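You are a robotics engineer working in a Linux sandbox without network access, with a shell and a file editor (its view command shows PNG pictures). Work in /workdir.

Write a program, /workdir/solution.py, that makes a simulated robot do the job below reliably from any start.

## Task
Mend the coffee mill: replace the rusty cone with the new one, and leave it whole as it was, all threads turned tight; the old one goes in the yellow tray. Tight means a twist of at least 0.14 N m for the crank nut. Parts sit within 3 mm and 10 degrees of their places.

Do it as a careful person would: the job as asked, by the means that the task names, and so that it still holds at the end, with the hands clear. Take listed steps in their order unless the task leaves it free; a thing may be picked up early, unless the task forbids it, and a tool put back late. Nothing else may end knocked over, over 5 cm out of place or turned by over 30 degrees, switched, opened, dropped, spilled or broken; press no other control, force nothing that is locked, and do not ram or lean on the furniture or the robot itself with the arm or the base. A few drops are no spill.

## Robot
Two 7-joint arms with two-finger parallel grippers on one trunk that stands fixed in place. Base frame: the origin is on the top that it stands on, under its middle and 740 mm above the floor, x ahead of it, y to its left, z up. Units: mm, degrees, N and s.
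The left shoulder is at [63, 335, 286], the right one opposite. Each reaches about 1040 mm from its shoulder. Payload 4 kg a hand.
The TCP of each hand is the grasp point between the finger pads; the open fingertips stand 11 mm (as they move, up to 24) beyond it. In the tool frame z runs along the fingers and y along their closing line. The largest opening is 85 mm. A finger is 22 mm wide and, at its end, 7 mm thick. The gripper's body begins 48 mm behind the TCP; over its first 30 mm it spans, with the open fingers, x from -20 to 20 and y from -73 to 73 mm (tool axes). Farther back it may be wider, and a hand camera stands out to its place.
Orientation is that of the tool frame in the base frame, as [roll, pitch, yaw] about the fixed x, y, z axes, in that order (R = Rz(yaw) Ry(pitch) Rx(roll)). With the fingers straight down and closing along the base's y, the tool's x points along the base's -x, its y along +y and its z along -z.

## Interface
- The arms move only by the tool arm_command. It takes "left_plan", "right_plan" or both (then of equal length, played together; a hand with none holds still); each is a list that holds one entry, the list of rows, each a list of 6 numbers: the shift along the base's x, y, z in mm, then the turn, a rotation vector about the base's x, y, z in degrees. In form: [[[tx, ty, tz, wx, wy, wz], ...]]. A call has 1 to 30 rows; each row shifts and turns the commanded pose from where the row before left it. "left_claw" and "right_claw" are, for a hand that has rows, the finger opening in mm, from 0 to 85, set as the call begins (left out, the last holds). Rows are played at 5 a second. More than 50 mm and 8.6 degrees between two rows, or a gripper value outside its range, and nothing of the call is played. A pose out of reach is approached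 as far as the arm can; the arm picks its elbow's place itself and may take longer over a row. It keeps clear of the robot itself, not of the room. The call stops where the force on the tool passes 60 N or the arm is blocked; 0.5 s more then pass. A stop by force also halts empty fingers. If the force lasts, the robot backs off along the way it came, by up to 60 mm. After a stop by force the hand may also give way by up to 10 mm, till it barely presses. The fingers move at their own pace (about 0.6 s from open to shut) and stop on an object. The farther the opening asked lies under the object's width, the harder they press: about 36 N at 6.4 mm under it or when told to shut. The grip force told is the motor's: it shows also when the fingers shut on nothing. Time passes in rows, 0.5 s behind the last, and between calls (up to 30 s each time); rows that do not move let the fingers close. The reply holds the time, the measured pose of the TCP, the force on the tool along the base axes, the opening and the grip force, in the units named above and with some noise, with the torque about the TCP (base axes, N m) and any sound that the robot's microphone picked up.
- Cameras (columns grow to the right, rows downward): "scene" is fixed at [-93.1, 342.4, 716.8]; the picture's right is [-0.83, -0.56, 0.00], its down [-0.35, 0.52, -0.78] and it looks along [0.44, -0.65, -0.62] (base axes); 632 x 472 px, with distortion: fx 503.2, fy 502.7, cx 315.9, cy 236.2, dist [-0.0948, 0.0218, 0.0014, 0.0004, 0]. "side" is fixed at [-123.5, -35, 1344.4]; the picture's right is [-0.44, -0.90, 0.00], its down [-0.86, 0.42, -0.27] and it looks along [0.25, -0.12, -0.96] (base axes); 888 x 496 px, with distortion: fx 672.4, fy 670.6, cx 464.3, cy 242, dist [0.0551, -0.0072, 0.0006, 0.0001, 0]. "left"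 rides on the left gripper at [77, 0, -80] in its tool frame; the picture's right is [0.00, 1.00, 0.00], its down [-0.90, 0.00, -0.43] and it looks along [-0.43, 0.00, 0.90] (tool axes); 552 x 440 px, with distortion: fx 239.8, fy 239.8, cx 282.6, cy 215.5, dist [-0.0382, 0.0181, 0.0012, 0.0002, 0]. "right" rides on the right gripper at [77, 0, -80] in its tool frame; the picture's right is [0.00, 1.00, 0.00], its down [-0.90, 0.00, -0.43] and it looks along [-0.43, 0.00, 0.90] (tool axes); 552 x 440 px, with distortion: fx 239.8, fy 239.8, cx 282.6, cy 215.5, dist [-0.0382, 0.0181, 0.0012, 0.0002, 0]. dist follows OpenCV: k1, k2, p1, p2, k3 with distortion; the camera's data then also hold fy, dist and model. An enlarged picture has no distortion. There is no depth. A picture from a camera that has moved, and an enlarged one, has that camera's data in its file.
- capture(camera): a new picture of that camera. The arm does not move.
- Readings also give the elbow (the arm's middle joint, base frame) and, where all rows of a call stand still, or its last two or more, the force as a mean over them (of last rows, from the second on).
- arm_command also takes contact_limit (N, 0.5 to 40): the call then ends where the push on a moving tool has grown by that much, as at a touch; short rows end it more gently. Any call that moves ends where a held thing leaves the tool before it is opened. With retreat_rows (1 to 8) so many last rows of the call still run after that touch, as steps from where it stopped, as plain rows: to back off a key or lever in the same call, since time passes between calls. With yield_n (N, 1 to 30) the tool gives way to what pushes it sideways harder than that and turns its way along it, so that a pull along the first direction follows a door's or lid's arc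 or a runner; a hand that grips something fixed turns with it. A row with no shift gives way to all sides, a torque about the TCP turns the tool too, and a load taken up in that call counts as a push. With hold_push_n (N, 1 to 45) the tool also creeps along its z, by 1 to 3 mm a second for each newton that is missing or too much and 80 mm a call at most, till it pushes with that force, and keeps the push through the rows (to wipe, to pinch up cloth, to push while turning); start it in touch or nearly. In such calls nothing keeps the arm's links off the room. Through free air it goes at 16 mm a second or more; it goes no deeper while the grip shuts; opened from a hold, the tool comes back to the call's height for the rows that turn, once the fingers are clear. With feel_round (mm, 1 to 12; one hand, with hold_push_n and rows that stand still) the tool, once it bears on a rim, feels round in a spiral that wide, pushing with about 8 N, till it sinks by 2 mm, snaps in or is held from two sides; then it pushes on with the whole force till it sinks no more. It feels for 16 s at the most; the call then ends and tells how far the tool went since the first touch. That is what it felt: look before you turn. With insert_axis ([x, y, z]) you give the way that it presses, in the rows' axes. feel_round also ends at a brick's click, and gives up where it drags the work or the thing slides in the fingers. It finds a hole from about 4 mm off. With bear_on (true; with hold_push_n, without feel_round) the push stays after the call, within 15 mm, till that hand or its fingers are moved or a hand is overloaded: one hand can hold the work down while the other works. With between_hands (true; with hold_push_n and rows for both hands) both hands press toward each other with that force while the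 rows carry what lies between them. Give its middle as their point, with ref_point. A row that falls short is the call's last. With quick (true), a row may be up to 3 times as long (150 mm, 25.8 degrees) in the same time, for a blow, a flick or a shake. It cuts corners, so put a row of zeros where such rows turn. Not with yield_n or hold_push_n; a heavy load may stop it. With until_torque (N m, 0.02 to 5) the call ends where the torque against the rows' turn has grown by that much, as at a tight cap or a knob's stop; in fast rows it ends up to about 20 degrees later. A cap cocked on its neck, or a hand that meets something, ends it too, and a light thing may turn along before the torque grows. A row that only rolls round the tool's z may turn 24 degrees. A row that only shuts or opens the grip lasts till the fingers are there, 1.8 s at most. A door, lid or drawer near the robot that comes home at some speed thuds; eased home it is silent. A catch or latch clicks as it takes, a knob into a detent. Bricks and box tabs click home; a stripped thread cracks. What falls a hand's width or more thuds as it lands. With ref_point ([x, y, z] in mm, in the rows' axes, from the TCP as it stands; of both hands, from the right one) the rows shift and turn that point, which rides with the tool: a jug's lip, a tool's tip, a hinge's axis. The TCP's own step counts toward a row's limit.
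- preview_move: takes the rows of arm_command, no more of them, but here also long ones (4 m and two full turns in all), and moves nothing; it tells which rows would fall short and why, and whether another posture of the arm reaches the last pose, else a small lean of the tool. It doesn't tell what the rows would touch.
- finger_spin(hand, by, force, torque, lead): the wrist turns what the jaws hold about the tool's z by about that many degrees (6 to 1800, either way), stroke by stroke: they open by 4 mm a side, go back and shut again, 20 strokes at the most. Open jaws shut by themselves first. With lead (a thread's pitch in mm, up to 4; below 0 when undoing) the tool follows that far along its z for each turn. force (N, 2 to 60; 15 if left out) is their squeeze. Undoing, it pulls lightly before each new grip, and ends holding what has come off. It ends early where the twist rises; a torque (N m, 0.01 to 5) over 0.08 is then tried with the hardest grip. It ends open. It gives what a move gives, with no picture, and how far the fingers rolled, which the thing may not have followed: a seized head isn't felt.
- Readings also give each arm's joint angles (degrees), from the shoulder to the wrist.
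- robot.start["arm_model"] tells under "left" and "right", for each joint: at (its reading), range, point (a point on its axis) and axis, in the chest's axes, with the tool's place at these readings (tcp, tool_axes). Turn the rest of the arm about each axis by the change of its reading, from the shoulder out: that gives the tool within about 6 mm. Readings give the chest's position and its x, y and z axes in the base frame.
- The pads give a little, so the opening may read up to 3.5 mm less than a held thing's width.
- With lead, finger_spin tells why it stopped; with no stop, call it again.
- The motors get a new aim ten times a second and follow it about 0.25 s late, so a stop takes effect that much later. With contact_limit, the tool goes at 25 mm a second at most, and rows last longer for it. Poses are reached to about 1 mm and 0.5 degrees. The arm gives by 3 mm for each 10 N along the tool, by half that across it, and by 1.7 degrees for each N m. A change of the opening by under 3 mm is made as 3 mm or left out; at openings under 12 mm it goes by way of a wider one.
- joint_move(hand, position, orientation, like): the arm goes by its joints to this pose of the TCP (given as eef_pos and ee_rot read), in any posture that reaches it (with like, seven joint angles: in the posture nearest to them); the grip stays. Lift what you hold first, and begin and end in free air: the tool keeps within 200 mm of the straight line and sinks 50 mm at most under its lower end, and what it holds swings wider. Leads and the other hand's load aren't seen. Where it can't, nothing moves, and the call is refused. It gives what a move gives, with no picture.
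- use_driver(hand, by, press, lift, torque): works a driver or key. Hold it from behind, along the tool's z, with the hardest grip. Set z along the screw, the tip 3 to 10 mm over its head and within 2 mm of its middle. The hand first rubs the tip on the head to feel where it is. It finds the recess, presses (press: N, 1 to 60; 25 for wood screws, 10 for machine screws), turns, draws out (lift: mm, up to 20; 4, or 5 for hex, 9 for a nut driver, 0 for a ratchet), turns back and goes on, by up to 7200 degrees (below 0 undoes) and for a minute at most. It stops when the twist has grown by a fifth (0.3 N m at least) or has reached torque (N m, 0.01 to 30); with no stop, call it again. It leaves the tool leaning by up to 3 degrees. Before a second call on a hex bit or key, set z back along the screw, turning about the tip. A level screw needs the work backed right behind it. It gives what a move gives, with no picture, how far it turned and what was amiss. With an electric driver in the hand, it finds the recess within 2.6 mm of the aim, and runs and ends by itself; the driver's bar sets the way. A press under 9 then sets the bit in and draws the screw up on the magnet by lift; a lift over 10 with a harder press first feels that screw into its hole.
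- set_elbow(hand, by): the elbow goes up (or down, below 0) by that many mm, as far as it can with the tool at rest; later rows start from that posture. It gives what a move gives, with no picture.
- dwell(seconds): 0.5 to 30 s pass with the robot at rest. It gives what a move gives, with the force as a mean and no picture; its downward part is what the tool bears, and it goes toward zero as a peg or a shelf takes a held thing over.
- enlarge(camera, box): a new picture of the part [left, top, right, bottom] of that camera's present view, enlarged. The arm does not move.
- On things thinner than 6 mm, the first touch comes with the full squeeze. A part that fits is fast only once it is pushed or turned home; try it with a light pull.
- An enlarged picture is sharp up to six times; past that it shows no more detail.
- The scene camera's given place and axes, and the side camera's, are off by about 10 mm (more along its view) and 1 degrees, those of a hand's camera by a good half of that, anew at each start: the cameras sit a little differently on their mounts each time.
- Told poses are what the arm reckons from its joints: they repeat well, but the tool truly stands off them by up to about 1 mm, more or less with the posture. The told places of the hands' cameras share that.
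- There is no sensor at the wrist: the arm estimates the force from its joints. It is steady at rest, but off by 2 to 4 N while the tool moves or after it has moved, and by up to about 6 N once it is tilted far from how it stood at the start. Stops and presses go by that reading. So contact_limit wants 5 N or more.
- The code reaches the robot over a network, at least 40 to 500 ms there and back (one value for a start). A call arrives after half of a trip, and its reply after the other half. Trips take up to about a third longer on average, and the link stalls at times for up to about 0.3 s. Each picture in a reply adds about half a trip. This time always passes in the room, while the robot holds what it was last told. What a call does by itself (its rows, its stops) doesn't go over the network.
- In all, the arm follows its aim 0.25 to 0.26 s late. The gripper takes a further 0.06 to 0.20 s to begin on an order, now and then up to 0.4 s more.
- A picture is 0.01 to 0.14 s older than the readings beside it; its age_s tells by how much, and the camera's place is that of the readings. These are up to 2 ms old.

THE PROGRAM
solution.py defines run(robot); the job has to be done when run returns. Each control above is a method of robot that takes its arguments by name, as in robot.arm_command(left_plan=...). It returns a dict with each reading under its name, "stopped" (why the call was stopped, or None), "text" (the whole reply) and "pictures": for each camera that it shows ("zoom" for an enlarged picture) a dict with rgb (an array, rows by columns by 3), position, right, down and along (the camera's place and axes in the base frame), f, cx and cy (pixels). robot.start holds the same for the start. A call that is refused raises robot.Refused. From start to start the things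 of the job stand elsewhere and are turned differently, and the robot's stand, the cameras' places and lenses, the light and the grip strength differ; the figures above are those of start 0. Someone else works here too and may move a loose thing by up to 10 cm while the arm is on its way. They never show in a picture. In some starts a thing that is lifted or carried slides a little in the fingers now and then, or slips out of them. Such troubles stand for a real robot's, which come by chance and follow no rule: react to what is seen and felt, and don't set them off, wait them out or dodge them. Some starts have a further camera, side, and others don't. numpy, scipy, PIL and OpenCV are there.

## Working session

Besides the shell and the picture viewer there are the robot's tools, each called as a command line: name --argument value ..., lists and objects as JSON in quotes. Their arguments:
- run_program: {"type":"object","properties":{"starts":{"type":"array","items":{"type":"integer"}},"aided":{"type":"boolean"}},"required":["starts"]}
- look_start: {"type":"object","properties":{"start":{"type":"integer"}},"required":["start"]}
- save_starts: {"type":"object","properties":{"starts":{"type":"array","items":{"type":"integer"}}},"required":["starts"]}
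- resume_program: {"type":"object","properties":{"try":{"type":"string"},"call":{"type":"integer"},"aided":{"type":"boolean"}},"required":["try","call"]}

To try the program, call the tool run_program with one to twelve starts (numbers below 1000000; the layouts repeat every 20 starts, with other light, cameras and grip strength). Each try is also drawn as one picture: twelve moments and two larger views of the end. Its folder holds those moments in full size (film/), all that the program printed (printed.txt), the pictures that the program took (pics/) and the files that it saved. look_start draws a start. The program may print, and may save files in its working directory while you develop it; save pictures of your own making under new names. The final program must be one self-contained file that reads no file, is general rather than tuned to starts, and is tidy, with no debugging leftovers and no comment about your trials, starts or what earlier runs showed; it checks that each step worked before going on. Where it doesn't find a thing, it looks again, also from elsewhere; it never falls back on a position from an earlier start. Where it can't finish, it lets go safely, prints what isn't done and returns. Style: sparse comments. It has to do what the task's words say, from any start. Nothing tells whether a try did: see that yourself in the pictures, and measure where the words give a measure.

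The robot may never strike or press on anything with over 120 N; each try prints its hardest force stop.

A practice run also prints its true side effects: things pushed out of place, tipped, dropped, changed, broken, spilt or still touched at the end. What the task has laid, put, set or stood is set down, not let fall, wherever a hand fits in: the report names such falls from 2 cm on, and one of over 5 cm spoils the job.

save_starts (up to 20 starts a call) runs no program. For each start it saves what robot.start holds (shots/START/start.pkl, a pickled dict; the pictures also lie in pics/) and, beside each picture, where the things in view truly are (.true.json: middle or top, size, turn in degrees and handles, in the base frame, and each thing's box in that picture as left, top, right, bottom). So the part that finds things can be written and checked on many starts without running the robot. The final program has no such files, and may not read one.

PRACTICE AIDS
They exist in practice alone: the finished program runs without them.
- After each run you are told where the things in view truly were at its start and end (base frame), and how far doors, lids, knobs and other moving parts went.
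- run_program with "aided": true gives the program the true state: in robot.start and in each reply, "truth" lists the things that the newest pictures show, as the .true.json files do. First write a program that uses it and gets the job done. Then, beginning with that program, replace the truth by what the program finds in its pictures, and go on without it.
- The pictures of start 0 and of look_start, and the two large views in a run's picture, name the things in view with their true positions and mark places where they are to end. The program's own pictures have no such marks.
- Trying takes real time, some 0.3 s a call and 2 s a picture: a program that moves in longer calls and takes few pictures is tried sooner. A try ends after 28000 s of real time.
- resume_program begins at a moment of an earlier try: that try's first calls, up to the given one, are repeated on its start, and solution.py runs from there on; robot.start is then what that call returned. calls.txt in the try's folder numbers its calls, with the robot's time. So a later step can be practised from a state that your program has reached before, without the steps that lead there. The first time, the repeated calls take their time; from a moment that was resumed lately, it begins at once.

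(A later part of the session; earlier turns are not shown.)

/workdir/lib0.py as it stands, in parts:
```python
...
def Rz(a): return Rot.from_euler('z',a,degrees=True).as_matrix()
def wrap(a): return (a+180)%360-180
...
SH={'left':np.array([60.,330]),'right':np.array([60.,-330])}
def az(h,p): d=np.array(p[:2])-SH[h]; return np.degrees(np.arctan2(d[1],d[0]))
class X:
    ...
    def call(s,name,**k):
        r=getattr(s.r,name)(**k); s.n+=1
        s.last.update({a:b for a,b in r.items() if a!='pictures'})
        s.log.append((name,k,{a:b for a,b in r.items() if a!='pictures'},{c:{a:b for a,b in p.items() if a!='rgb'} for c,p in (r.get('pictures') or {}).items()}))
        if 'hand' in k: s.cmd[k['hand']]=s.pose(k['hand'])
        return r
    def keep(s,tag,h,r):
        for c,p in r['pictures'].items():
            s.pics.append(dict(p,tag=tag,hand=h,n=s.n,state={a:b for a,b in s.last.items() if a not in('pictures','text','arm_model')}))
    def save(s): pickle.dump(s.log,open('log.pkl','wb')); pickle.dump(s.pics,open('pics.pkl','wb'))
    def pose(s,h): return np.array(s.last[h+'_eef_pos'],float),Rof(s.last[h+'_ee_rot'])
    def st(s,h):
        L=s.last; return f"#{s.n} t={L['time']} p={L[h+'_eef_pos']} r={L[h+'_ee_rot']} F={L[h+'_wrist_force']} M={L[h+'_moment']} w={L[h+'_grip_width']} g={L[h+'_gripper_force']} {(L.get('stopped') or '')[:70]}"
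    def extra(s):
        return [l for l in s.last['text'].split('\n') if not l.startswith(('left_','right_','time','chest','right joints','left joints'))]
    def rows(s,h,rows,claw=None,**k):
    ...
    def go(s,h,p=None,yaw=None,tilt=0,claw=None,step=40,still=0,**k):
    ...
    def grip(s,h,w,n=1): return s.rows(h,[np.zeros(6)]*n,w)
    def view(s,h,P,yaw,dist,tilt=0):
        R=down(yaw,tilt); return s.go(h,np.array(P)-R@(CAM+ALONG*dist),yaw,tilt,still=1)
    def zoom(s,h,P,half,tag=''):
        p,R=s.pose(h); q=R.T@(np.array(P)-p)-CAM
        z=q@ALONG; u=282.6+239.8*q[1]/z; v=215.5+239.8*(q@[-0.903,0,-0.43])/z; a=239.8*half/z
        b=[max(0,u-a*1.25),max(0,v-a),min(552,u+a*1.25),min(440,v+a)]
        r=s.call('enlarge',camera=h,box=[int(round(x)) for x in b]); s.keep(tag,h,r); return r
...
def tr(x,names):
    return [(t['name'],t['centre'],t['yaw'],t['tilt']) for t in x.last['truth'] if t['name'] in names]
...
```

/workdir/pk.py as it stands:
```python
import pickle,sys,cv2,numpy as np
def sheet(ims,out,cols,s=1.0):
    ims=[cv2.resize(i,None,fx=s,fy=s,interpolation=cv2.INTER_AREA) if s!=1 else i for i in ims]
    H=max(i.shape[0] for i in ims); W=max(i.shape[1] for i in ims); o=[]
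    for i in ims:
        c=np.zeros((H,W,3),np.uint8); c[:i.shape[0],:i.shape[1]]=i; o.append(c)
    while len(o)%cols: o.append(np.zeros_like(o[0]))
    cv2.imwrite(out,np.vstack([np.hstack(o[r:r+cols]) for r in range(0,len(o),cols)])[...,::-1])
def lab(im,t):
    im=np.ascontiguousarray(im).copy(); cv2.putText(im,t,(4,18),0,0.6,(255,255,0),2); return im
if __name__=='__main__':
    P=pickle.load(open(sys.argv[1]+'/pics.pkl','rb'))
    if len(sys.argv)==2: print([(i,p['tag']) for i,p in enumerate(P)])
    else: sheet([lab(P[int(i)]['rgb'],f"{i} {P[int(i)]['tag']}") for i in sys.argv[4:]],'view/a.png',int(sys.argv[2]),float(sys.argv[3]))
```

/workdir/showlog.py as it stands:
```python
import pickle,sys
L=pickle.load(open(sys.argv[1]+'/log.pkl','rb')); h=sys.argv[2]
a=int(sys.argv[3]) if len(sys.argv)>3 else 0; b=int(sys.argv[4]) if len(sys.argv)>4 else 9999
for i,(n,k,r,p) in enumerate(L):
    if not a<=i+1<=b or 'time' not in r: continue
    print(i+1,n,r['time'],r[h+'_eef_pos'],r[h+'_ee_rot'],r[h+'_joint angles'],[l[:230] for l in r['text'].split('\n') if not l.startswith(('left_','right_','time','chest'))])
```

View /workdir/view/b.png

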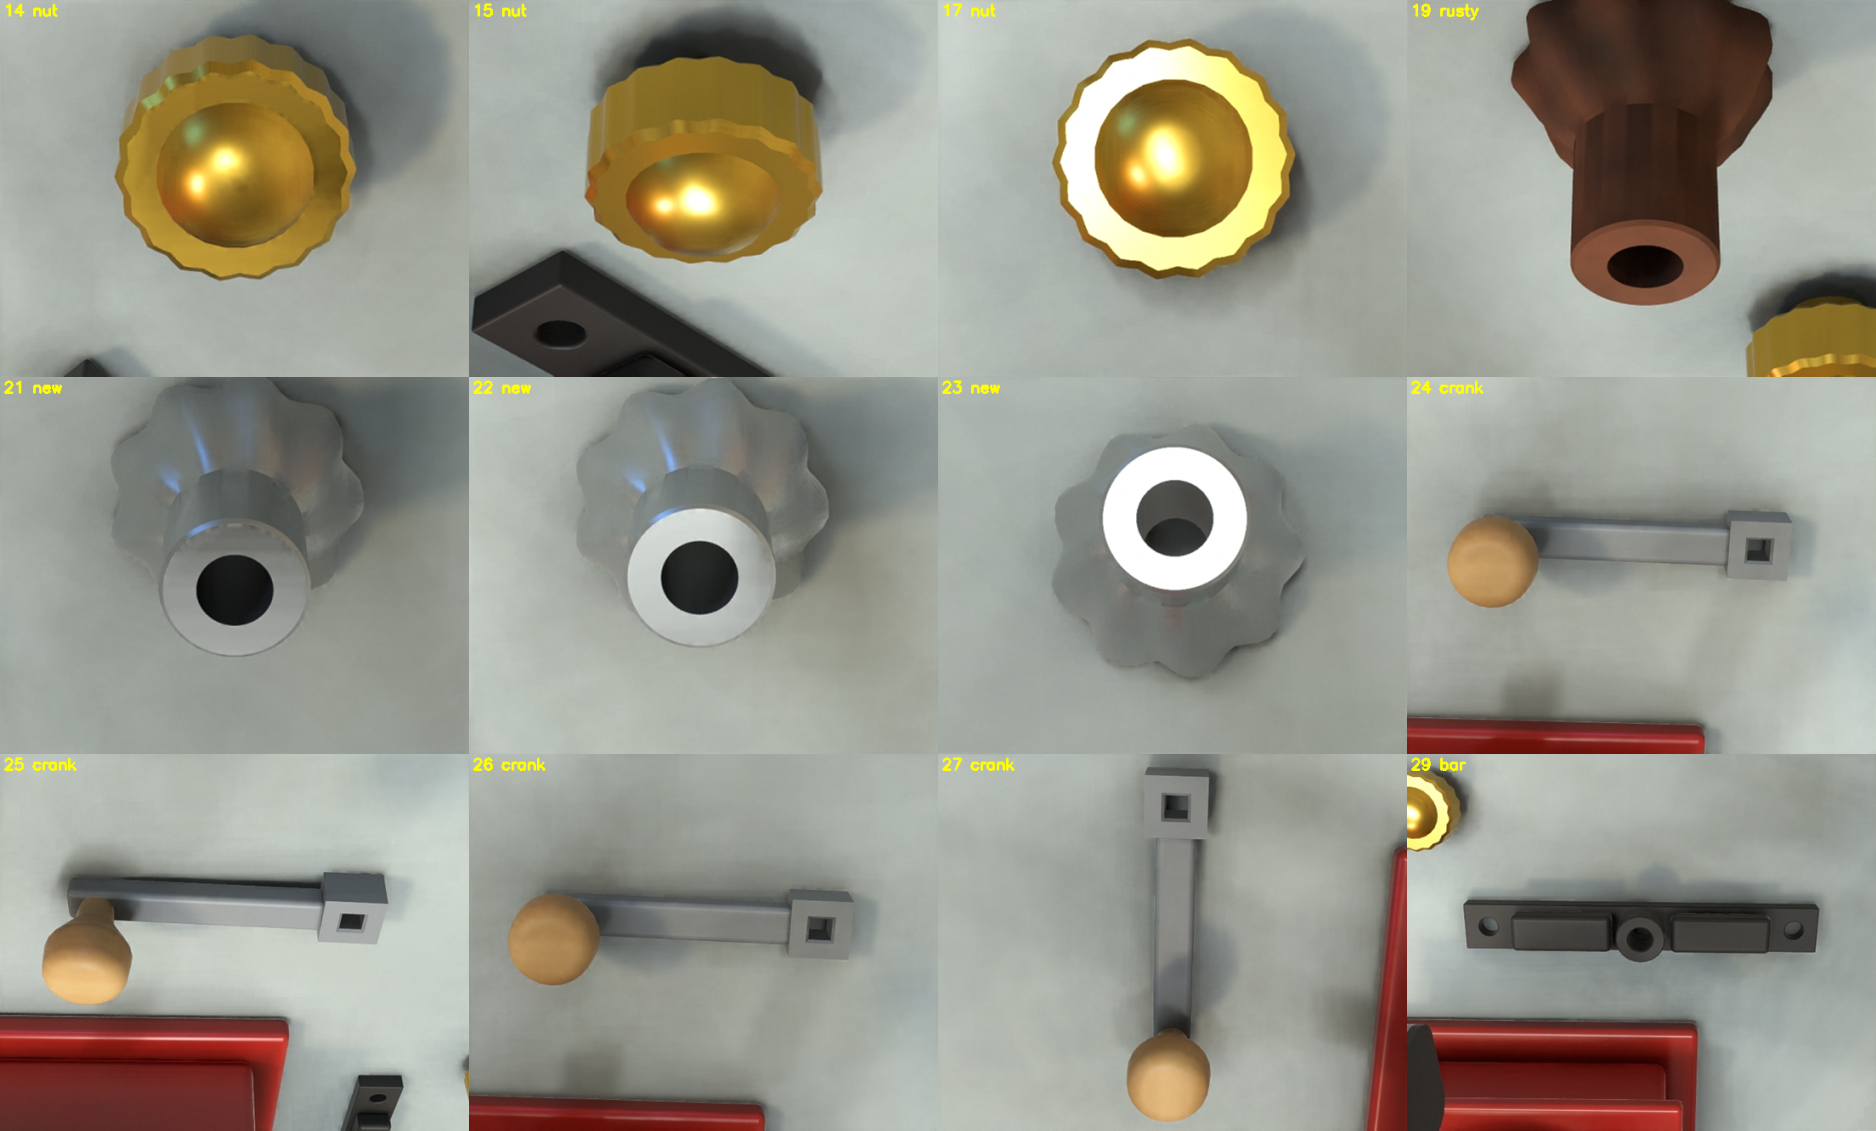

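View /workdir/view/a.png

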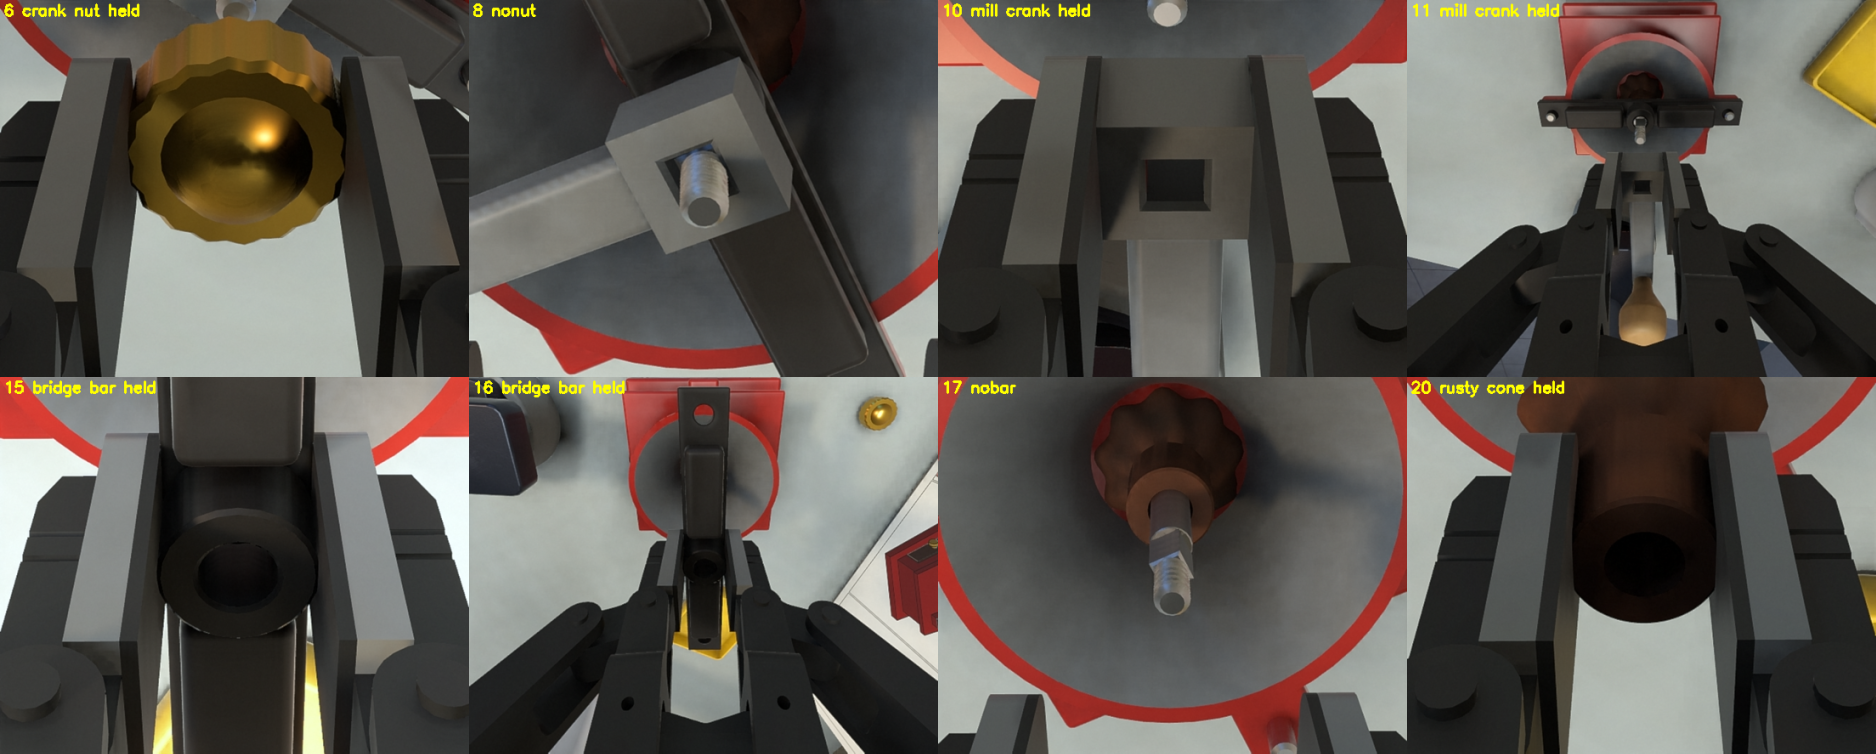

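```bash
cd /workdir; tail -1 runs/008_start5/calls.txt; cat > e7.py <<'E'
def exact(x,h,P):
    for i in range(3):
        e=np.array(P)-x.pose(h)[0]
        if np.linalg.norm(e[:2])<0.45: break
        x.rows(h,[np.r_[e,0,0,0]])
def fit(x,h,M,z1,z0,yaw,w,name):
    p,R=x.cmd[h]
    x.go(h,[p[0],p[1],195]); x.go(h,M+[0,0,195],yaw); x.go(h,M+[0,0,z1+4],still=1); exact(x,h,M+[0,0,z1+4])
    x.zoom(h,M+[0,0,105],70,name+' hover');x.zoom(h,x.pose(h)[0]-[0,0,18],24,name+' hover'); print(name,x.st(h),tr(x,[name]))
    p,R=x.cmd[h]
    x.go(h,[p[0],p[1],z0-3],step=4,contact_limit=7); print('  in',x.st(h)); 
    x.zoom(h,M+[0,0,105],70,name+' in'); print('  ',tr(x,[name,'coffee mill']))
    if w:
        x.grip(h,w); p,R=x.pose(h); x.go(h,[p[0],p[1],190]); 
def take(x,h,xy,z,yaw,w):
    x.go(h,[xy[0],xy[1],190],yaw,claw=w); x.go(h,[xy[0],xy[1],z],step=25,still=1); exact(x,h,[xy[0],xy[1],z])
    x.grip(h,0); print('grip',x.st(h))
def run(robot):
  x=X(robot); h='right'
  try:
    M=np.array([181.2,-23.5,0]); yaw=-87; a=az(h,M)
    x.go(h,[300,0,250],a)
    take(x,h,[304,174],43,a,32); fit(x,h,M,168,93,a,32,'new cone')
    take(x,h,[290,-60.3],24.6,93,32); fit(x,h,M,150,108.6,93,32,'bridge bar')
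    take(x,h,[250.2,110],25,3,32); fit(x,h,M,150,127,3,32,'mill crank')
    take(x,h,[330,21],27,a,42); fit(x,h,M,152,141,a,0,'crank nut')
    print('MARK',x.n)
    for i in range(3):
        x.call('finger_spin',hand=h,by=180,lead=1.0,force=30,torque=0.2); print(x.st(h),x.extra())
        x.zoom(h,M+[0,0,130],24,'nut'); print(tr(x,['crank nut','coffee mill','mill crank']))
  finally:
    x.save()
E
cat lib0.py e7.py > solution.py
```

```text
178 312.1 s capture
```

resume_program --try "runs/008_start5" --call 176 --aided true

```text
start 5: the program ran to its end; ended at 390 s after 64 calls; force stops 0; side effects: cm body is still touched; picture: runs/009_start5/film.png
truly, at the start (base frame, mm): coffee mill middle [181.0, -24.0, 63.0], turned -87.0 degrees; new cone middle [304.0, 174.0, 17.0], turned 15.0 degrees; bridge bar middle [181.0, -24.0, 93.0], turned -87.0 degrees; mill crank middle [141.0, -26.0, 121.0], turned -177.0 degrees; crank nut middle [181.0, -24.0, 125.0], turned -87.0 degrees; rusty cone middle [181.0, -24.0, 67.0], turned -87.0 degrees; scrap top [203.0, -238.0, 4.0], turned -117.0 degrees; leaflet middle [465.0, -158.0, 133.0], turned -105.0 degrees; fondue lid middle [447.0, 192.0, 15.0], turned -90.0 degrees; splash guard middle [572.0, 162.0, 12.0], turned -90.0 degrees; yellow fondue fork middle [426.0, 349.0, 15.0], turned 0.0 degrees; white fondue fork middle [462.0, 349.0, 15.0], turned 0.0 degrees; blue fondue fork middle [498.0, 349.0, 15.0], turned 0.0 degrees; green fondue fork middle [534.0, 349.0, 15.0], turned 0.0 degrees; fork rest middle [482.0, 342.0, 6.0], turned -90.0 degrees; fondue pot middle [652.0, 297.0, 28.0], turned -90.0 degrees
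truly, at the end (base frame, mm): coffee mill middle [181.0, -23.0, 63.0], turned -87.0 degrees; new cone middle [181.0, -24.0, 67.0], turned 10.0 degrees; bridge bar middle [181.0, -23.0, 93.0], turned -87.0 degrees; mill crank middle [140.0, -26.0, 118.0], turned -177.0 degrees; crank nut middle [203.0, -19.0, 78.0], turned -51.0 degrees; rusty cone middle [341.0, 91.0, 17.0], turned -88.0 degrees; scrap top [203.0, -238.0, 4.0], turned -117.0 degrees; yellow tray middle [203.0, -238.0, 11.0], turned -117.0 degrees; leaflet middle [465.0, -158.0, 133.0], turned -105.0 degrees; fondue lid middle [447.0, 192.0, 15.0], turned -90.0 degrees; fondue slate middle [497.0, 577.0, 34.0], turned -90.0 degrees; yellow fondue fork middle [426.0, 349.0, 15.0], turned 0.0 degrees; white fondue fork middle [462.0, 349.0, 15.0], turned 0.0 degrees; blue fondue fork middle [498.0, 349.0, 15.0], turned 0.0 degrees; fork rest middle [482.0, 342.0, 6.0], turned -90.0 degrees; green fondue fork middle [534.0, 349.0, 15.0], turned 0.0 degrees
2] w=17.9 g=35.3 stopped in row 13 (right hand): the force on the tool changed by as mu
   [('coffee mill', [181.0, -23.0, 63.0], -87.0, 0), ('bridge bar', [181.0, -23.0, 93.0], -87.0, 0)]
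grip #35 t=358.0 p=[250.3, 109.8, 25.3] r=[-180.0, -0.2, 3.1] F=[0.6, 0.7, -0.5] M=[-0.02, 0.09, -0.06] w=17.9 g=35.6 
mill crank #43 t=365.2 p=[180.8, -24.0, 153.6] r=[-180.0, -0.1, 3.1] F=[1.4, 1.2, -2.5] M=[-0.15, 0.22, -0.05] w=17.9 g=36.4  [('mill crank', [141.0, -26.0, 148.0], -177.0, 2)]
  in #44 t=368.0 p=[180.8, -23.7, 126.8] r=[-180.0, -0.1, 3.1] F=[0.5, 0.3, -0.3] M=[-0.07, 0.04, 0.0] w=17.9 g=36.3 stopped in row 8 (right hand): the force on the tool changed by as muc
   [('coffee mill', [181.0, -23.0, 63.0], -87.0, 0), ('mill crank', [141.0, -26.0, 121.0], -177.0, 2)]
grip #51 t=376.7 p=[330.2, 21.3, 26.9] r=[179.9, -0.1, 68.4] F=[0.5, 0.1, -1.8] M=[0.08, 0.03, -0.04] w=25.3 g=35.6 
crank nut #56 t=380.8 p=[181.0, -23.8, 156.4] r=[179.8, -0.1, 68.3] F=[1.3, 0.9, 0.3] M=[-0.17, 0.2, 0.01] w=0.0 g=28.9  [('crank nut', [203.0, -19.0, 78.0], -51.0, 35)]
  in #57 t=382.6 p=[181.0, -23.8, 148.7] r=[179.8, 0.0, 68.4] F=[0.3, 0.5, 0.8] M=[-0.34, 0.07, 0.08] w=0.0 g=28.7 stopped in row 4 (right hand): the force on the tool changed by as muc
   [('coffee mill', [181.0, -23.0, 63.0], -87.0, 0), ('crank nut', [203.0, -19.0, 78.0], -51.0, 35)]
MARK 58
#59 t=384.9 p=[181.0, -23.7, 148.7] r=[179.8, 0.0, 68.4] F=[0.5, 1.1, -2.1] M=[-0.19, 0.02, 0.08] w=0.0 g=28.7 the jaws are shut, and hold nothing ['fingers rolled: 0.0', 'strokes: 0', 'stopped: the jaws are shut, and hold nothing']
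[('coffee mill', [181.0, -23.0, 63.0], -87.0, 0), ('mill crank', [140.0, -26.0, 118.0], -177.0, 6), ('crank nut', [203.0, -19.0, 78.0], -51.0, 36)]
#61 t=387.3 p=[181.0, -23.7, 148.7] r=[179.8, 0.0, 68.4] F=[0.5, 1.2, -2.2] M=[-0.21, 0.03, 0.08] w=0.0 g=28.4 the jaws are shut, and hold nothing ['fingers rolled: 0.0', 'strokes: 0', 'stopped: the jaws are shut, and hold nothing']
[('coffee mill', [181.0, -23.0, 63.0], -87.0, 0), ('mill crank', [140.0, -26.0, 118.0], -177.0, 6), ('crank nut', [203.0, -19.0, 78.0], -51.0, 36)]
#63 t=389.6 p=[181.0, -23.7, 148.7] r=[179.8, 0.0, 68.4] F=[0.5, 1.2, -2.2] M=[-0.2, 0.03, 0.08] w=0.0 g=28.6 the jaws are shut, and hold nothing ['fingers rolled: 0.0', 'strokes: 0', 'stopped: the jaws are shut, and hold nothing']
[('coffee mill', [181.0, -23.0, 63.0], -87.0, 0), ('mill crank', [140.0, -26.0, 118.0], -177.0, 6), ('crank nut', [203.0, -19.0, 78.0], -51.0, 36)]
```

```bash
cd /workdir; python3 showlog.py runs/009_start5 right 51 57 | cut -c1-420; python3 - <<'E'
import pickle
L=pickle.load(open('runs/009_start5/log.pkl','rb'))
for i in range(49,57):
    r=L[i][2]; print(i+1,r.get('right_grip_width'),r.get('right_gripper_force'),[ (t['centre'],t['tilt']) for t in r['truth'] if t['name']=='crank nut'])
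E
head -8 runs/009_start5/printed.txt | cut -c1-250; python3 pk.py runs/009_start5;  python3 pk.py runs/009_start5 4 0.8 0 1 2 3 6 7 9 10
```

```text
51 arm_command 376.7 [330.2, 21.3, 26.9] [179.9, -0.1, 68.4] [-104.1, -47.5, -139.2, 106.1, -44.2, 43.5, 57.9] ["right joints allow a turn about the tool's z of: [250.0, -150.0]"]
52 arm_command 378.3 [330.2, 20.8, 195.4] [179.9, 0.0, 68.4] [-96.0, -33.0, -126.7, 95.8, -28.5, 65.8, 45.3] ["right joints allow a turn about the tool's z of: [250.0, -150.0]"]
53 arm_command 379.8 [181.0, -24.1, 195.3] [179.9, -0.3, 68.4] [-67.7, -18.9, -120.1, 115.9, -19.7, 55.7, 25.9] ["right joints allow a turn about the tool's z of: [140.0, -170.0]", 'heard: thud', 'stopped in row 4 (right hand): the held thing left the tool; the commanded pose is now the measured one']
54 arm_command 380.8 [181.0, -23.8, 156.4] [179.8, -0.1, 68.3] [-71.7, -23.4, -123.1, 119.5, -25.6, 49.9, 31.7] ["right joints allow a turn about the tool's z of: [120.0, -170.0]"]
57 arm_command 382.6 [181.0, -23.8, 148.7] [179.8, 0.0, 68.4] [-72.4, -24.4, -123.8, 120.2, -26.8, 48.9, 32.9] ["right joints allow a turn about the tool's z of: [120.0, -170.0]", "stopped in row 4 (right hand): the force on the tool changed by as much as was asked; the commanded pose now lies on the row's line, as far along as the tool got"]
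50 42.2 0.0 [([330.0, 21.0, 10.0], 0)]
51 25.3 35.6 [([330.0, 21.0, 10.0], 0)]
52 25.3 36.0 [([330.0, 21.0, 179.0], 0)]
53 0.0 28.6 [([203.0, -19.0, 78.0], 35)]
54 0.0 28.9 [([203.0, -19.0, 78.0], 35)]
55 None None [([203.0, -19.0, 78.0], 35)]
56 None None [([203.0, -19.0, 78.0], 35)]
57 0.0 28.7 [([203.0, -19.0, 78.0], 35)]
grip #4 t=318.4 p=[304.0, 173.7, 43.1] r=[180.0, 0.1, 68.0] F=[0.6, 0.9, -1.0] M=[0.0, 0.07, 0.01] w=17.6 g=35.8 
new cone #10 t=323.7 p=[181.4, -23.3, 171.8] r=[180.0, 0.2, 68.0] F=[0.9, -0.3, -3.1] M=[-0.02, 0.18, -0.1] w=17.6 g=35.9  [('new cone', [181.0, -23.0, 145.0], 12.0, 0)]
  in #11 t=329.1 p=[181.7, -23.2, 93.0] r=[180.0, 0.1, 68.0] F=[0.4, 2.0, -0.5] M=[-0.19, 0.02, 0.09] w=17.6 g=35.1 stopped in row 21 (right hand): the force on the tool changed by as mu
   [('coffee mill', [181.0, -23.0, 63.0], -87.0, 0), ('new cone', [182.0, -23.0, 67.0], 11.0, 0)]
grip #20 t=339.1 p=[290.0, -59.9, 25.0] r=[-180.0, 0.2, 93.0] F=[1.1, 1.4, -0.9] M=[-0.17, 0.08, -0.04] w=17.9 g=35.9 
bridge bar #25 t=343.2 p=[180.9, -23.3, 153.9] r=[-180.0, 0.2, 93.1] F=[1.9, 0.6, -1.2] M=[-0.07, 0.29, 0.16] w=17.9 g=35.6  [('bridge bar', [181.0, -23.0, 137.0], -87.0, 0)]
  in #26 t=347.1 p=[181.1, -22.9, 110.7] r=[-180.0, 0.2, 93.0] F=[1.1, -1.1, -0.2] M=[0.16, 0.2, 0.02] w=17.9 g=35.3 stopped in row 13 (right hand): the force on the tool changed by as mu
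   [('coffee mill', [181.0, -23.0, 63.0], -87.0, 0), ('bridge bar', [181.0, -23.0, 93.0], -87.0, 0)]
[(0, 'new cone hover'), (1, 'new cone hover'), (2, 'new cone in'), (3, 'bridge bar hover'), (4, 'bridge bar hover'), (5, 'bridge bar in'), (6, 'mill crank hover'), (7, 'mill crank hover'), (8, 'mill crank in'), (9, 'crank nut hover'), (10, 'crank nut hover'), (11, 'crank nut in'), (12, 'nut'), (13, 'nut'), (14, 'nut')]
```

View /workdir/view/a.png

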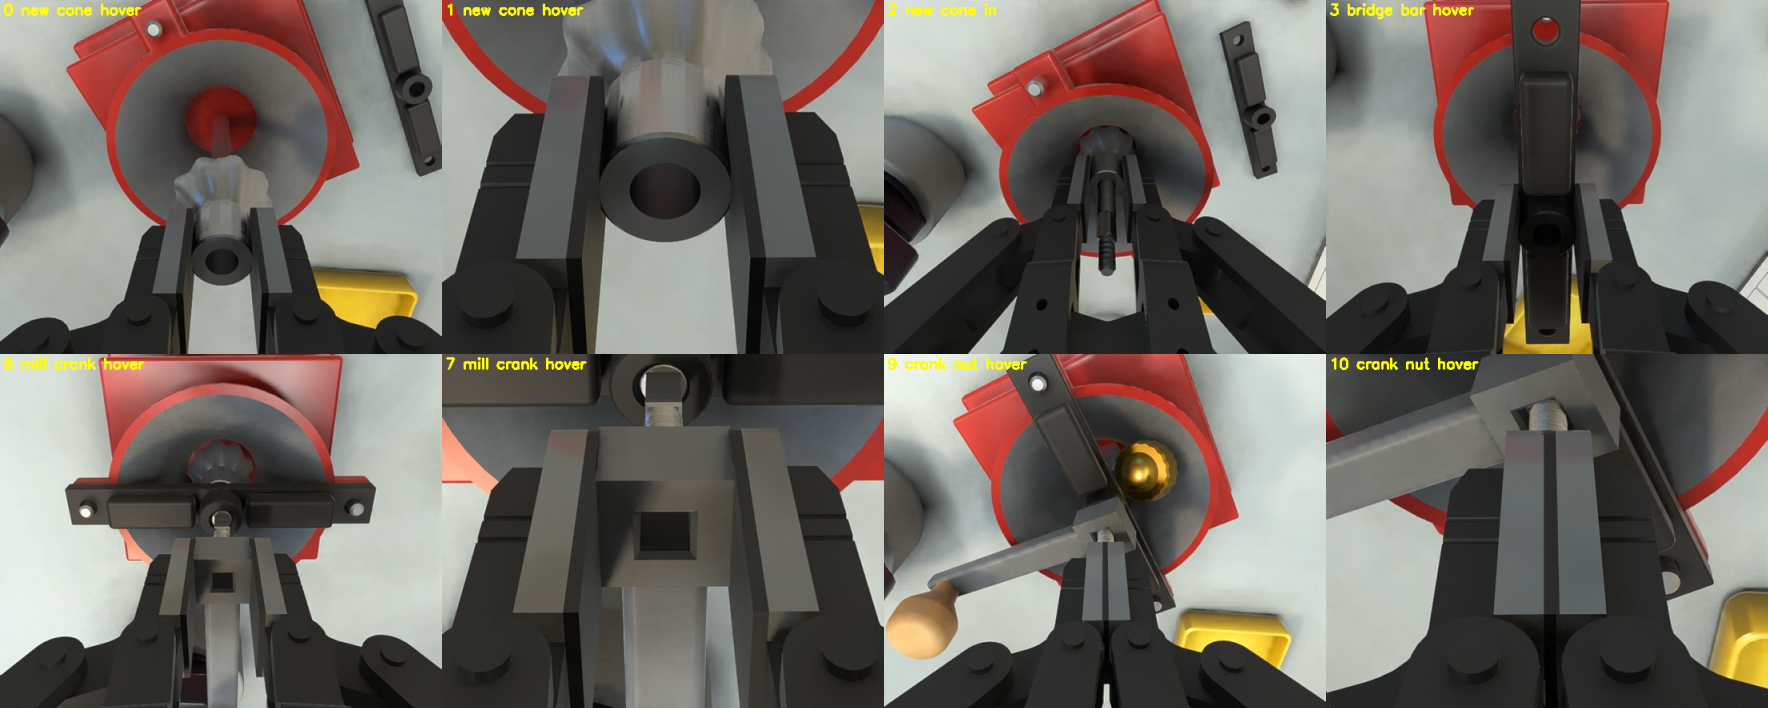

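```bash
cd /workdir; sed -n '222,230p' runs/009_start5/calls.txt; python3 - <<'E'
s=open('e7.py').read()
s=s[:s.index('def run')]+'''
def run(robot):
  x=X(robot); h='right'
  try:
    M=np.array([181.2,-23.5,0]); yaw=-87; a=az(h,M)
    take(x,h,[330,21],27,a+20,42); fit(x,h,M,152,141,a+60,0,'crank nut')
    print('MARK',x.n)
    for i in range(2):
        x.call('finger_spin',hand=h,by=180,lead=1.0,force=30,torque=0.2); print(x.st(h),x.extra())
        x.zoom(h,M+[0,0,130],24,'nut'); print(tr(x,['crank nut','coffee mill','mill crank']))
  finally:
    x.save()
'''
open('e8.py','w').write(s)
E
cat lib0.py e8.py > solution.py
```

```text
222 369.3 s arm_command
223 370.3 s arm_command
224 372.5 s arm_command
225 374.8 s arm_command
226 375.7 s arm_command
227 376.7 s arm_command
228 378.3 s arm_command
229 379.8 s arm_command
230 380.8 s arm_command
```

resume_program --try "runs/009_start5" --call 223 --aided true

```text
start 5: the program ran to its end; ended at 426 s after 18 calls; force stops 0; side effects: none; picture: runs/010_start5/film.png
truly, at the start (base frame, mm): coffee mill middle [181.0, -24.0, 63.0], turned -87.0 degrees; new cone middle [304.0, 174.0, 17.0], turned 15.0 degrees; bridge bar middle [181.0, -24.0, 93.0], turned -87.0 degrees; mill crank middle [141.0, -26.0, 121.0], turned -177.0 degrees; crank nut middle [181.0, -24.0, 125.0], turned -87.0 degrees; rusty cone middle [181.0, -24.0, 67.0], turned -87.0 degrees; scrap top [203.0, -238.0, 4.0], turned -117.0 degrees; leaflet middle [465.0, -158.0, 133.0], turned -105.0 degrees; fondue lid middle [447.0, 192.0, 15.0], turned -90.0 degrees; splash guard middle [572.0, 162.0, 12.0], turned -90.0 degrees; yellow fondue fork middle [426.0, 349.0, 15.0], turned 0.0 degrees; white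 fondue fork middle [462.0, 349.0, 15.0], turned 0.0 degrees; blue fondue fork middle [498.0, 349.0, 15.0], turned 0.0 degrees; green fondue fork middle [534.0, 349.0, 15.0], turned 0.0 degrees; fork rest middle [482.0, 342.0, 6.0], turned -90.0 degrees; fondue pot middle [652.0, 297.0, 28.0], turned -90.0 degrees
truly, at the end (base frame, mm): coffee mill middle [181.0, -23.0, 63.0], turned -87.0 degrees; new cone middle [182.0, -23.0, 67.0], turned 14.0 degrees; bridge bar middle [181.0, -23.0, 93.0], turned -86.0 degrees; mill crank middle [140.0, -26.0, 118.0], turned -177.0 degrees; crank nut middle [181.0, -23.0, 130.0], turned -5.0 degrees; rusty cone middle [341.0, 91.0, 17.0], turned -88.0 degrees; scrap top [203.0, -238.0, 4.0], turned -117.0 degrees; yellow tray middle [203.0, -238.0, 11.0], turned -117.0 degrees; leaflet middle [465.0, -158.0, 133.0], turned -105.0 degrees; fondue lid middle [447.0, 192.0, 15.0], turned -90.0 degrees; fondue slate middle [497.0, 577.0, 34.0], turned -90.0 degrees; yellow fondue fork middle [426.0, 349.0, 15.0], turned 0.0 degrees; white fondue fork middle [462.0, 349.0, 15.0], turned 0.0 degrees; blue fondue fork middle [498.0, 349.0, 15.0], turned 0.0 degrees; fork rest middle [482.0, 342.0, 6.0], turned -90.0 degrees; green fondue fork middle [534.0, 349.0, 15.0], turned 0.0 degrees
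grip #4 t=377.8 p=[329.7, 21.8, 27.3] r=[179.9, 0.2, 88.2] F=[0.7, 1.0, 0.1] M=[-0.1, -0.05, -0.08] w=27.2 g=35.7 
crank nut #12 t=384.9 p=[180.9, -24.2, 155.4] r=[180.0, 0.2, 128.3] F=[0.2, 1.5, -3.3] M=[-0.14, -0.09, 0.05] w=27.2 g=35.5  [('crank nut', [182.0, -25.0, 139.0], -6.0, 1)]
  in #13 t=386.8 p=[180.7, -23.0, 147.7] r=[179.9, 0.1, 128.3] F=[1.0, 0.8, 0.3] M=[0.11, 0.16, 0.07] w=26.9 g=35.4 stopped in row 4 (right hand): the force on the tool changed by as muc
   [('coffee mill', [181.0, -23.0, 63.0], -87.0, 0), ('crank nut', [181.0, -23.0, 131.0], -6.0, 0)]
MARK 14
#15 t=406.5 p=[181.2, -23.5, 146.9] r=[179.8, 0.4, 128.2] F=[2.0, 0.2, -1.8] M=[0.01, 0.23, -0.11] w=40.6 g=0.0  ['fingers rolled: 180.0', 'strokes: 3']
[('coffee mill', [181.0, -23.0, 63.0], -87.0, 0), ('mill crank', [140.0, -26.0, 118.0], -177.0, 6), ('crank nut', [181.0, -23.0, 130.0], 175.0, 0)]
#17 t=426.0 p=[181.2, -23.5, 146.8] r=[-180.0, 0.7, 128.8] F=[1.0, -0.3, -2.7] M=[0.12, 0.22, -0.04] w=40.6 g=0.2  ['fingers rolled: 180.0', 'strokes: 3']
[('coffee mill', [181.0, -23.0, 63.0], -87.0, 0), ('mill crank', [140.0, -26.0, 118.0], -177.0, 6), ('crank nut', [181.0, -23.0, 130.0], -5.0, 0)]
```

```bash
cd /workdir; tail -1 runs/010_start5/calls.txt; cat > e9.py <<'E'
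def run(robot):
  x=X(robot); h='right'
  try:
    M=np.array([181.2,-23.5,0]); a=az(h,M)
    x.go(h,M+[0,0,146.8],a+100,claw=36)
    for i in range(9):
        x.grip(h,0)
        x.rows(h,[np.array([0,0,-20/360,0,0,-20])]*10,until_torque=0.25)
        print(x.last['time'],x.last[h+'_moment'],x.last[h+'_wrist_force'],x.last['stopped'])
        x.grip(h,36); x.go(h,yaw=a); x.go(h,yaw=a+100)
    x.go(h,yaw=a+40); x.zoom(h,M+[0,0,130],24,'nut'); print(tr(x,['crank nut','coffee mill','mill crank']))
    print('MARK',x.n)
    x.call('finger_spin',hand=h,by=540,lead=1.0,force=30,torque=0.2); print(x.st(h),x.extra())
    x.zoom(h,M+[0,0,130],24,'nut'); print(tr(x,['crank nut','coffee mill','mill crank']))
    print('MARK',x.n)
    x.go(h,yaw=a+40); x.rows(h,[[0,0,0,0,0,-4]]*2); print(x.last[h+'_moment'])
    x.grip(h,0); print(x.last[h+'_moment'])
    for i in range(12):
        x.rows(h,[[0,0,0,0,0,-1.5 if i<6 else -5]]+[np.zeros(6)]*3); x.zoom(h,M+[0,0,130],24,'nut')
        print(x.last[h+'_ee_rot'][2],x.last[h+'_moment'][2],[t[2] for t in tr(x,['crank nut','coffee mill','mill crank'])],[l for l in x.log[-2][2]['text'].split('\n') if 'heard' in l])
  finally:
    x.save()
E
cat lib0.py e9.py > solution.py
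```

```text
241 426.2 s enlarge
```

resume_program --try "runs/010_start5" --call 240 --aided true

```text
start 5: the program ran to its end; ended at 579 s after 77 calls; force stops 0; side effects: cm nut is still touched; picture: runs/011_start5/film.png
truly, at the start (base frame, mm): coffee mill middle [181.0, -24.0, 63.0], turned -87.0 degrees; new cone middle [304.0, 174.0, 17.0], turned 15.0 degrees; bridge bar middle [181.0, -24.0, 93.0], turned -87.0 degrees; mill crank middle [141.0, -26.0, 121.0], turned -177.0 degrees; crank nut middle [181.0, -24.0, 125.0], turned -87.0 degrees; rusty cone middle [181.0, -24.0, 67.0], turned -87.0 degrees; scrap top [203.0, -238.0, 4.0], turned -117.0 degrees; leaflet middle [465.0, -158.0, 133.0], turned -105.0 degrees; fondue lid middle [447.0, 192.0, 15.0], turned -90.0 degrees; splash guard middle [572.0, 162.0, 12.0], turned -90.0 degrees; yellow fondue fork middle [426.0, 349.0, 15.0], turned 0.0 degrees; white fondue fork middle [462.0, 349.0, 15.0], turned 0.0 degrees; blue fondue fork middle [498.0, 349.0, 15.0], turned 0.0 degrees; green fondue fork middle [534.0, 349.0, 15.0], turned 0.0 degrees; fork rest middle [482.0, 342.0, 6.0], turned -90.0 degrees; fondue pot middle [652.0, 297.0, 28.0], turned -90.0 degrees
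truly, at the end (base frame, mm): coffee mill middle [181.0, -23.0, 63.0], turned -87.0 degrees; new cone middle [182.0, -23.0, 67.0], turned 14.0 degrees; bridge bar middle [181.0, -23.0, 93.0], turned -87.0 degrees; mill crank middle [142.0, -26.0, 121.0], turned -178.0 degrees; crank nut middle [181.0, -23.0, 125.0], turned -6.0 degrees; rusty cone middle [341.0, 91.0, 17.0], turned -88.0 degrees; scrap top [203.0, -238.0, 4.0], turned -117.0 degrees; yellow tray middle [203.0, -238.0, 11.0], turned -117.0 degrees; leaflet middle [465.0, -158.0, 133.0], turned -105.0 degrees; fondue lid middle [447.0, 192.0, 15.0], turned -90.0 degrees; fondue slate middle [497.0, 577.0, 34.0], turned -90.0 degrees; yellow fondue fork middle [426.0, 349.0, 15.0], turned 0.0 degrees; white fondue fork middle [462.0, 349.0, 15.0], turned 0.0 degrees; blue fondue fork middle [498.0, 349.0, 15.0], turned 0.0 degrees; fork rest middle [482.0, 342.0, 6.0], turned -90.0 degrees; green fondue fork middle [534.0, 349.0, 15.0], turned 0.0 degrees
432.9 [-0.13, 0.15, -0.05] [1.1, -0.2, 0.7] None
445.1 [-0.4, 0.09, -0.07] [-0.4, 1.2, -0.5] None
457.6 [-0.17, 0.3, -0.02] [1.8, -0.3, -1.4] None
470.7 [-0.06, -0.03, -0.03] [2.2, -1.3, -0.7] None
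483.2 [0.19, -0.01, -0.07] [1.5, -2.8, -1.8] None
495.8 [0.02, 0.24, -0.07] [1.2, -0.8, -2.0] None
509.1 [-0.05, 0.22, -0.06] [1.8, -2.0, 2.5] None
521.6 [-0.03, 0.16, 0.02] [1.9, -3.2, 0.3] None
534.7 [0.18, 0.38, -0.11] [1.6, -1.3, -0.2] stopped in row 10 (right hand): the torque grew by the amount asked; the commanded pose is now the measured one
[('coffee mill', [181.0, -23.0, 63.0], -87.0, 0), ('mill crank', [142.0, -26.0, 121.0], -178.0, 1), ('crank nut', [181.0, -23.0, 125.0], -6.0, 0)]
MARK 48
#49 t=555.9 p=[181.2, -22.5, 138.4] r=[-180.0, 0.1, 106.7] F=[0.7, -0.4, -3.2] M=[0.11, 0.15, -0.06] w=38.1 g=0.1 the twist at the wrist rose to the torque asked for ['fingers rolled: 2.0', 'strokes: 2', 'stopped: the twist at the wrist rose to the torque asked for']
[('coffee mill', [181.0, -23.0, 63.0], -87.0, 0), ('mill crank', [142.0, -26.0, 121.0], -177.0, 1), ('crank nut', [181.0, -23.0, 125.0], -5.0, 0)]
MARK 50
[0.24, 0.23, -0.07]
[0.25, 0.23, -0.07]
99.4 0.17 [-87.0, -178.0, -6.0] []
98.2 0.46 [-87.0, -178.0, -6.0] []
96.8 0.42 [-87.0, -178.0, -6.0] []
95.4 0.35 [-87.0, -178.0, -6.0] []
93.9 0.31 [-87.0, -178.0, -6.0] []
92.2 0.28 [-87.0, -178.0, -6.0] []
87.0 0.27 [-87.0, -178.0, -6.0] []
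81.6 0.15 [-87.0, -178.0, -6.0] []
76.4 -0.07 [-87.0, -178.0, -6.0] []
71.6 -0.08 [-87.0, -178.0, -6.0] []
66.2 -0.19 [-87.0, -178.0, -6.0] []
62.1 0.2 [-87.0, -178.0, -6.0] []
```

```bash
cd /workdir; head -12 runs/011_start5/printed.txt
```

```text
432.9 [-0.13, 0.15, -0.05] [1.1, -0.2, 0.7] None
445.1 [-0.4, 0.09, -0.07] [-0.4, 1.2, -0.5] None
457.6 [-0.17, 0.3, -0.02] [1.8, -0.3, -1.4] None
470.7 [-0.06, -0.03, -0.03] [2.2, -1.3, -0.7] None
483.2 [0.19, -0.01, -0.07] [1.5, -2.8, -1.8] None
495.8 [0.02, 0.24, -0.07] [1.2, -0.8, -2.0] None
509.1 [-0.05, 0.22, -0.06] [1.8, -2.0, 2.5] None
521.6 [-0.03, 0.16, 0.02] [1.9, -3.2, 0.3] None
534.7 [0.18, 0.38, -0.11] [1.6, -1.3, -0.2] stopped in row 10 (right hand): the torque grew by the amount asked; the commanded pose is now the measured one
[('coffee mill', [181.0, -23.0, 63.0], -87.0, 0), ('mill crank', [142.0, -26.0, 121.0], -178.0, 1), ('crank nut', [181.0, -23.0, 125.0], -6.0, 0)]
MARK 48
#49 t=555.9 p=[181.2, -22.5, 138.4] r=[-180.0, 0.1, 106.7] F=[0.7, -0.4, -3.2] M=[0.11, 0.15, -0.06] w=38.1 g=0.1 the twist at the wrist rose to the torque asked for ['fingers rolled: 2.0', 'strokes: 2', 'stopped: the twist at the wrist rose to the torque asked for']
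```

```bash
cd /workdir; cat > e10.py <<'E'
def both(x,goal):
    plan={}
    for h,(p,yaw) in goal.items():
        p0,R0=x.cmd[h]; y0=x.yaw(h); y1=y0 if yaw is None else az(h,p)+wrap(yaw-az(h,p))
        plan[h]=np.r_[np.array(p)-p0,0,0,y1-y0]
    n=int(max(max(np.ceil(np.linalg.norm(d[:3])/45),np.ceil(abs(d[5])/8.5),1) for d in plan.values()))
    r=x.call('arm_command',**{h+'_plan':[[list(map(float,d/n))]*n] for h,d in plan.items()})
    if 'out of reach' in r['text'] or r['stopped']: print(x.extra())
    for h,d in plan.items(): x.cmd[h]=(x.cmd[h][0]+d[:3],Rz(d[5])@x.cmd[h][1])
def box(x,h,b,tag): x.keep(tag,h,x.call('enlarge',camera=h,box=b))
def run(robot):
  x=X(robot); t0=time.time(); truth={t['name']:t for t in x.last['truth']}
  try:
    both(x,{h:(np.r_[x.cmd[h][0][:2],450],None) for h in SH})
    both(x,{'left':([280,170,450],0),'right':([280,-170,450],0)})
    for h in SH:
        print(h,x.last[h+'_joint angles'],x.last[h+'_elbow']); x.call('set_elbow',hand=h,by=200); print(h,x.last[h+'_joint angles'],x.last[h+'_elbow'])
    for h in SH:
        box(x,h,[0,0,552,440],'wide')
        for b in ([0,0,276,220],[276,0,552,220],[0,160,276,380],[276,160,552,380]): box(x,h,b,'tile')
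        for t in x.last['truth']: truth[t['name']]=t
    M=np.array(truth['coffee mill']['centre'])*[1,1,0]
    h,o=('left','right') if M[1]<0 else ('right','left'); a=az(h,M)
    box(x,h,[90,240,240,400],'fingerA'); box(x,h,[330,240,480,400],'fingerB')
    both(x,{h:(M+[0,0,400],a),o:([130,np.sign(SH[o][1])*640,450],None)})
    for y,d in ((-80,260),(0,230),(80,260)):
        x.view(h,M+[0,0,90],a+y,d); x.zoom(h,M+[0,0,80],95,'whole')
    print(h,x.last[h+'_joint angles'],x.last[h+'_elbow'])
    x.grip(h,30); box(x,h,[205,235,360,400],'fingerC'); x.grip(h,85)
    C=np.array(truth['new cone']['centre'])
    x.go(h,M+[0,0,260],a)
    try:
        x.view(h,C,az(h,C),270); x.zoom(h,C,35,'new'); box(x,h,[0,0,552,440],'wide2')
    except RuntimeError: pass
    print(h,x.last[h+'_joint angles'],x.last[h+'_elbow'],time.time()-t0)
  finally:
    x.save(); json.dump(truth,open('truth.json','w'))
E
cat lib0.py e10.py > solution.py
```

```text
(no output)
```

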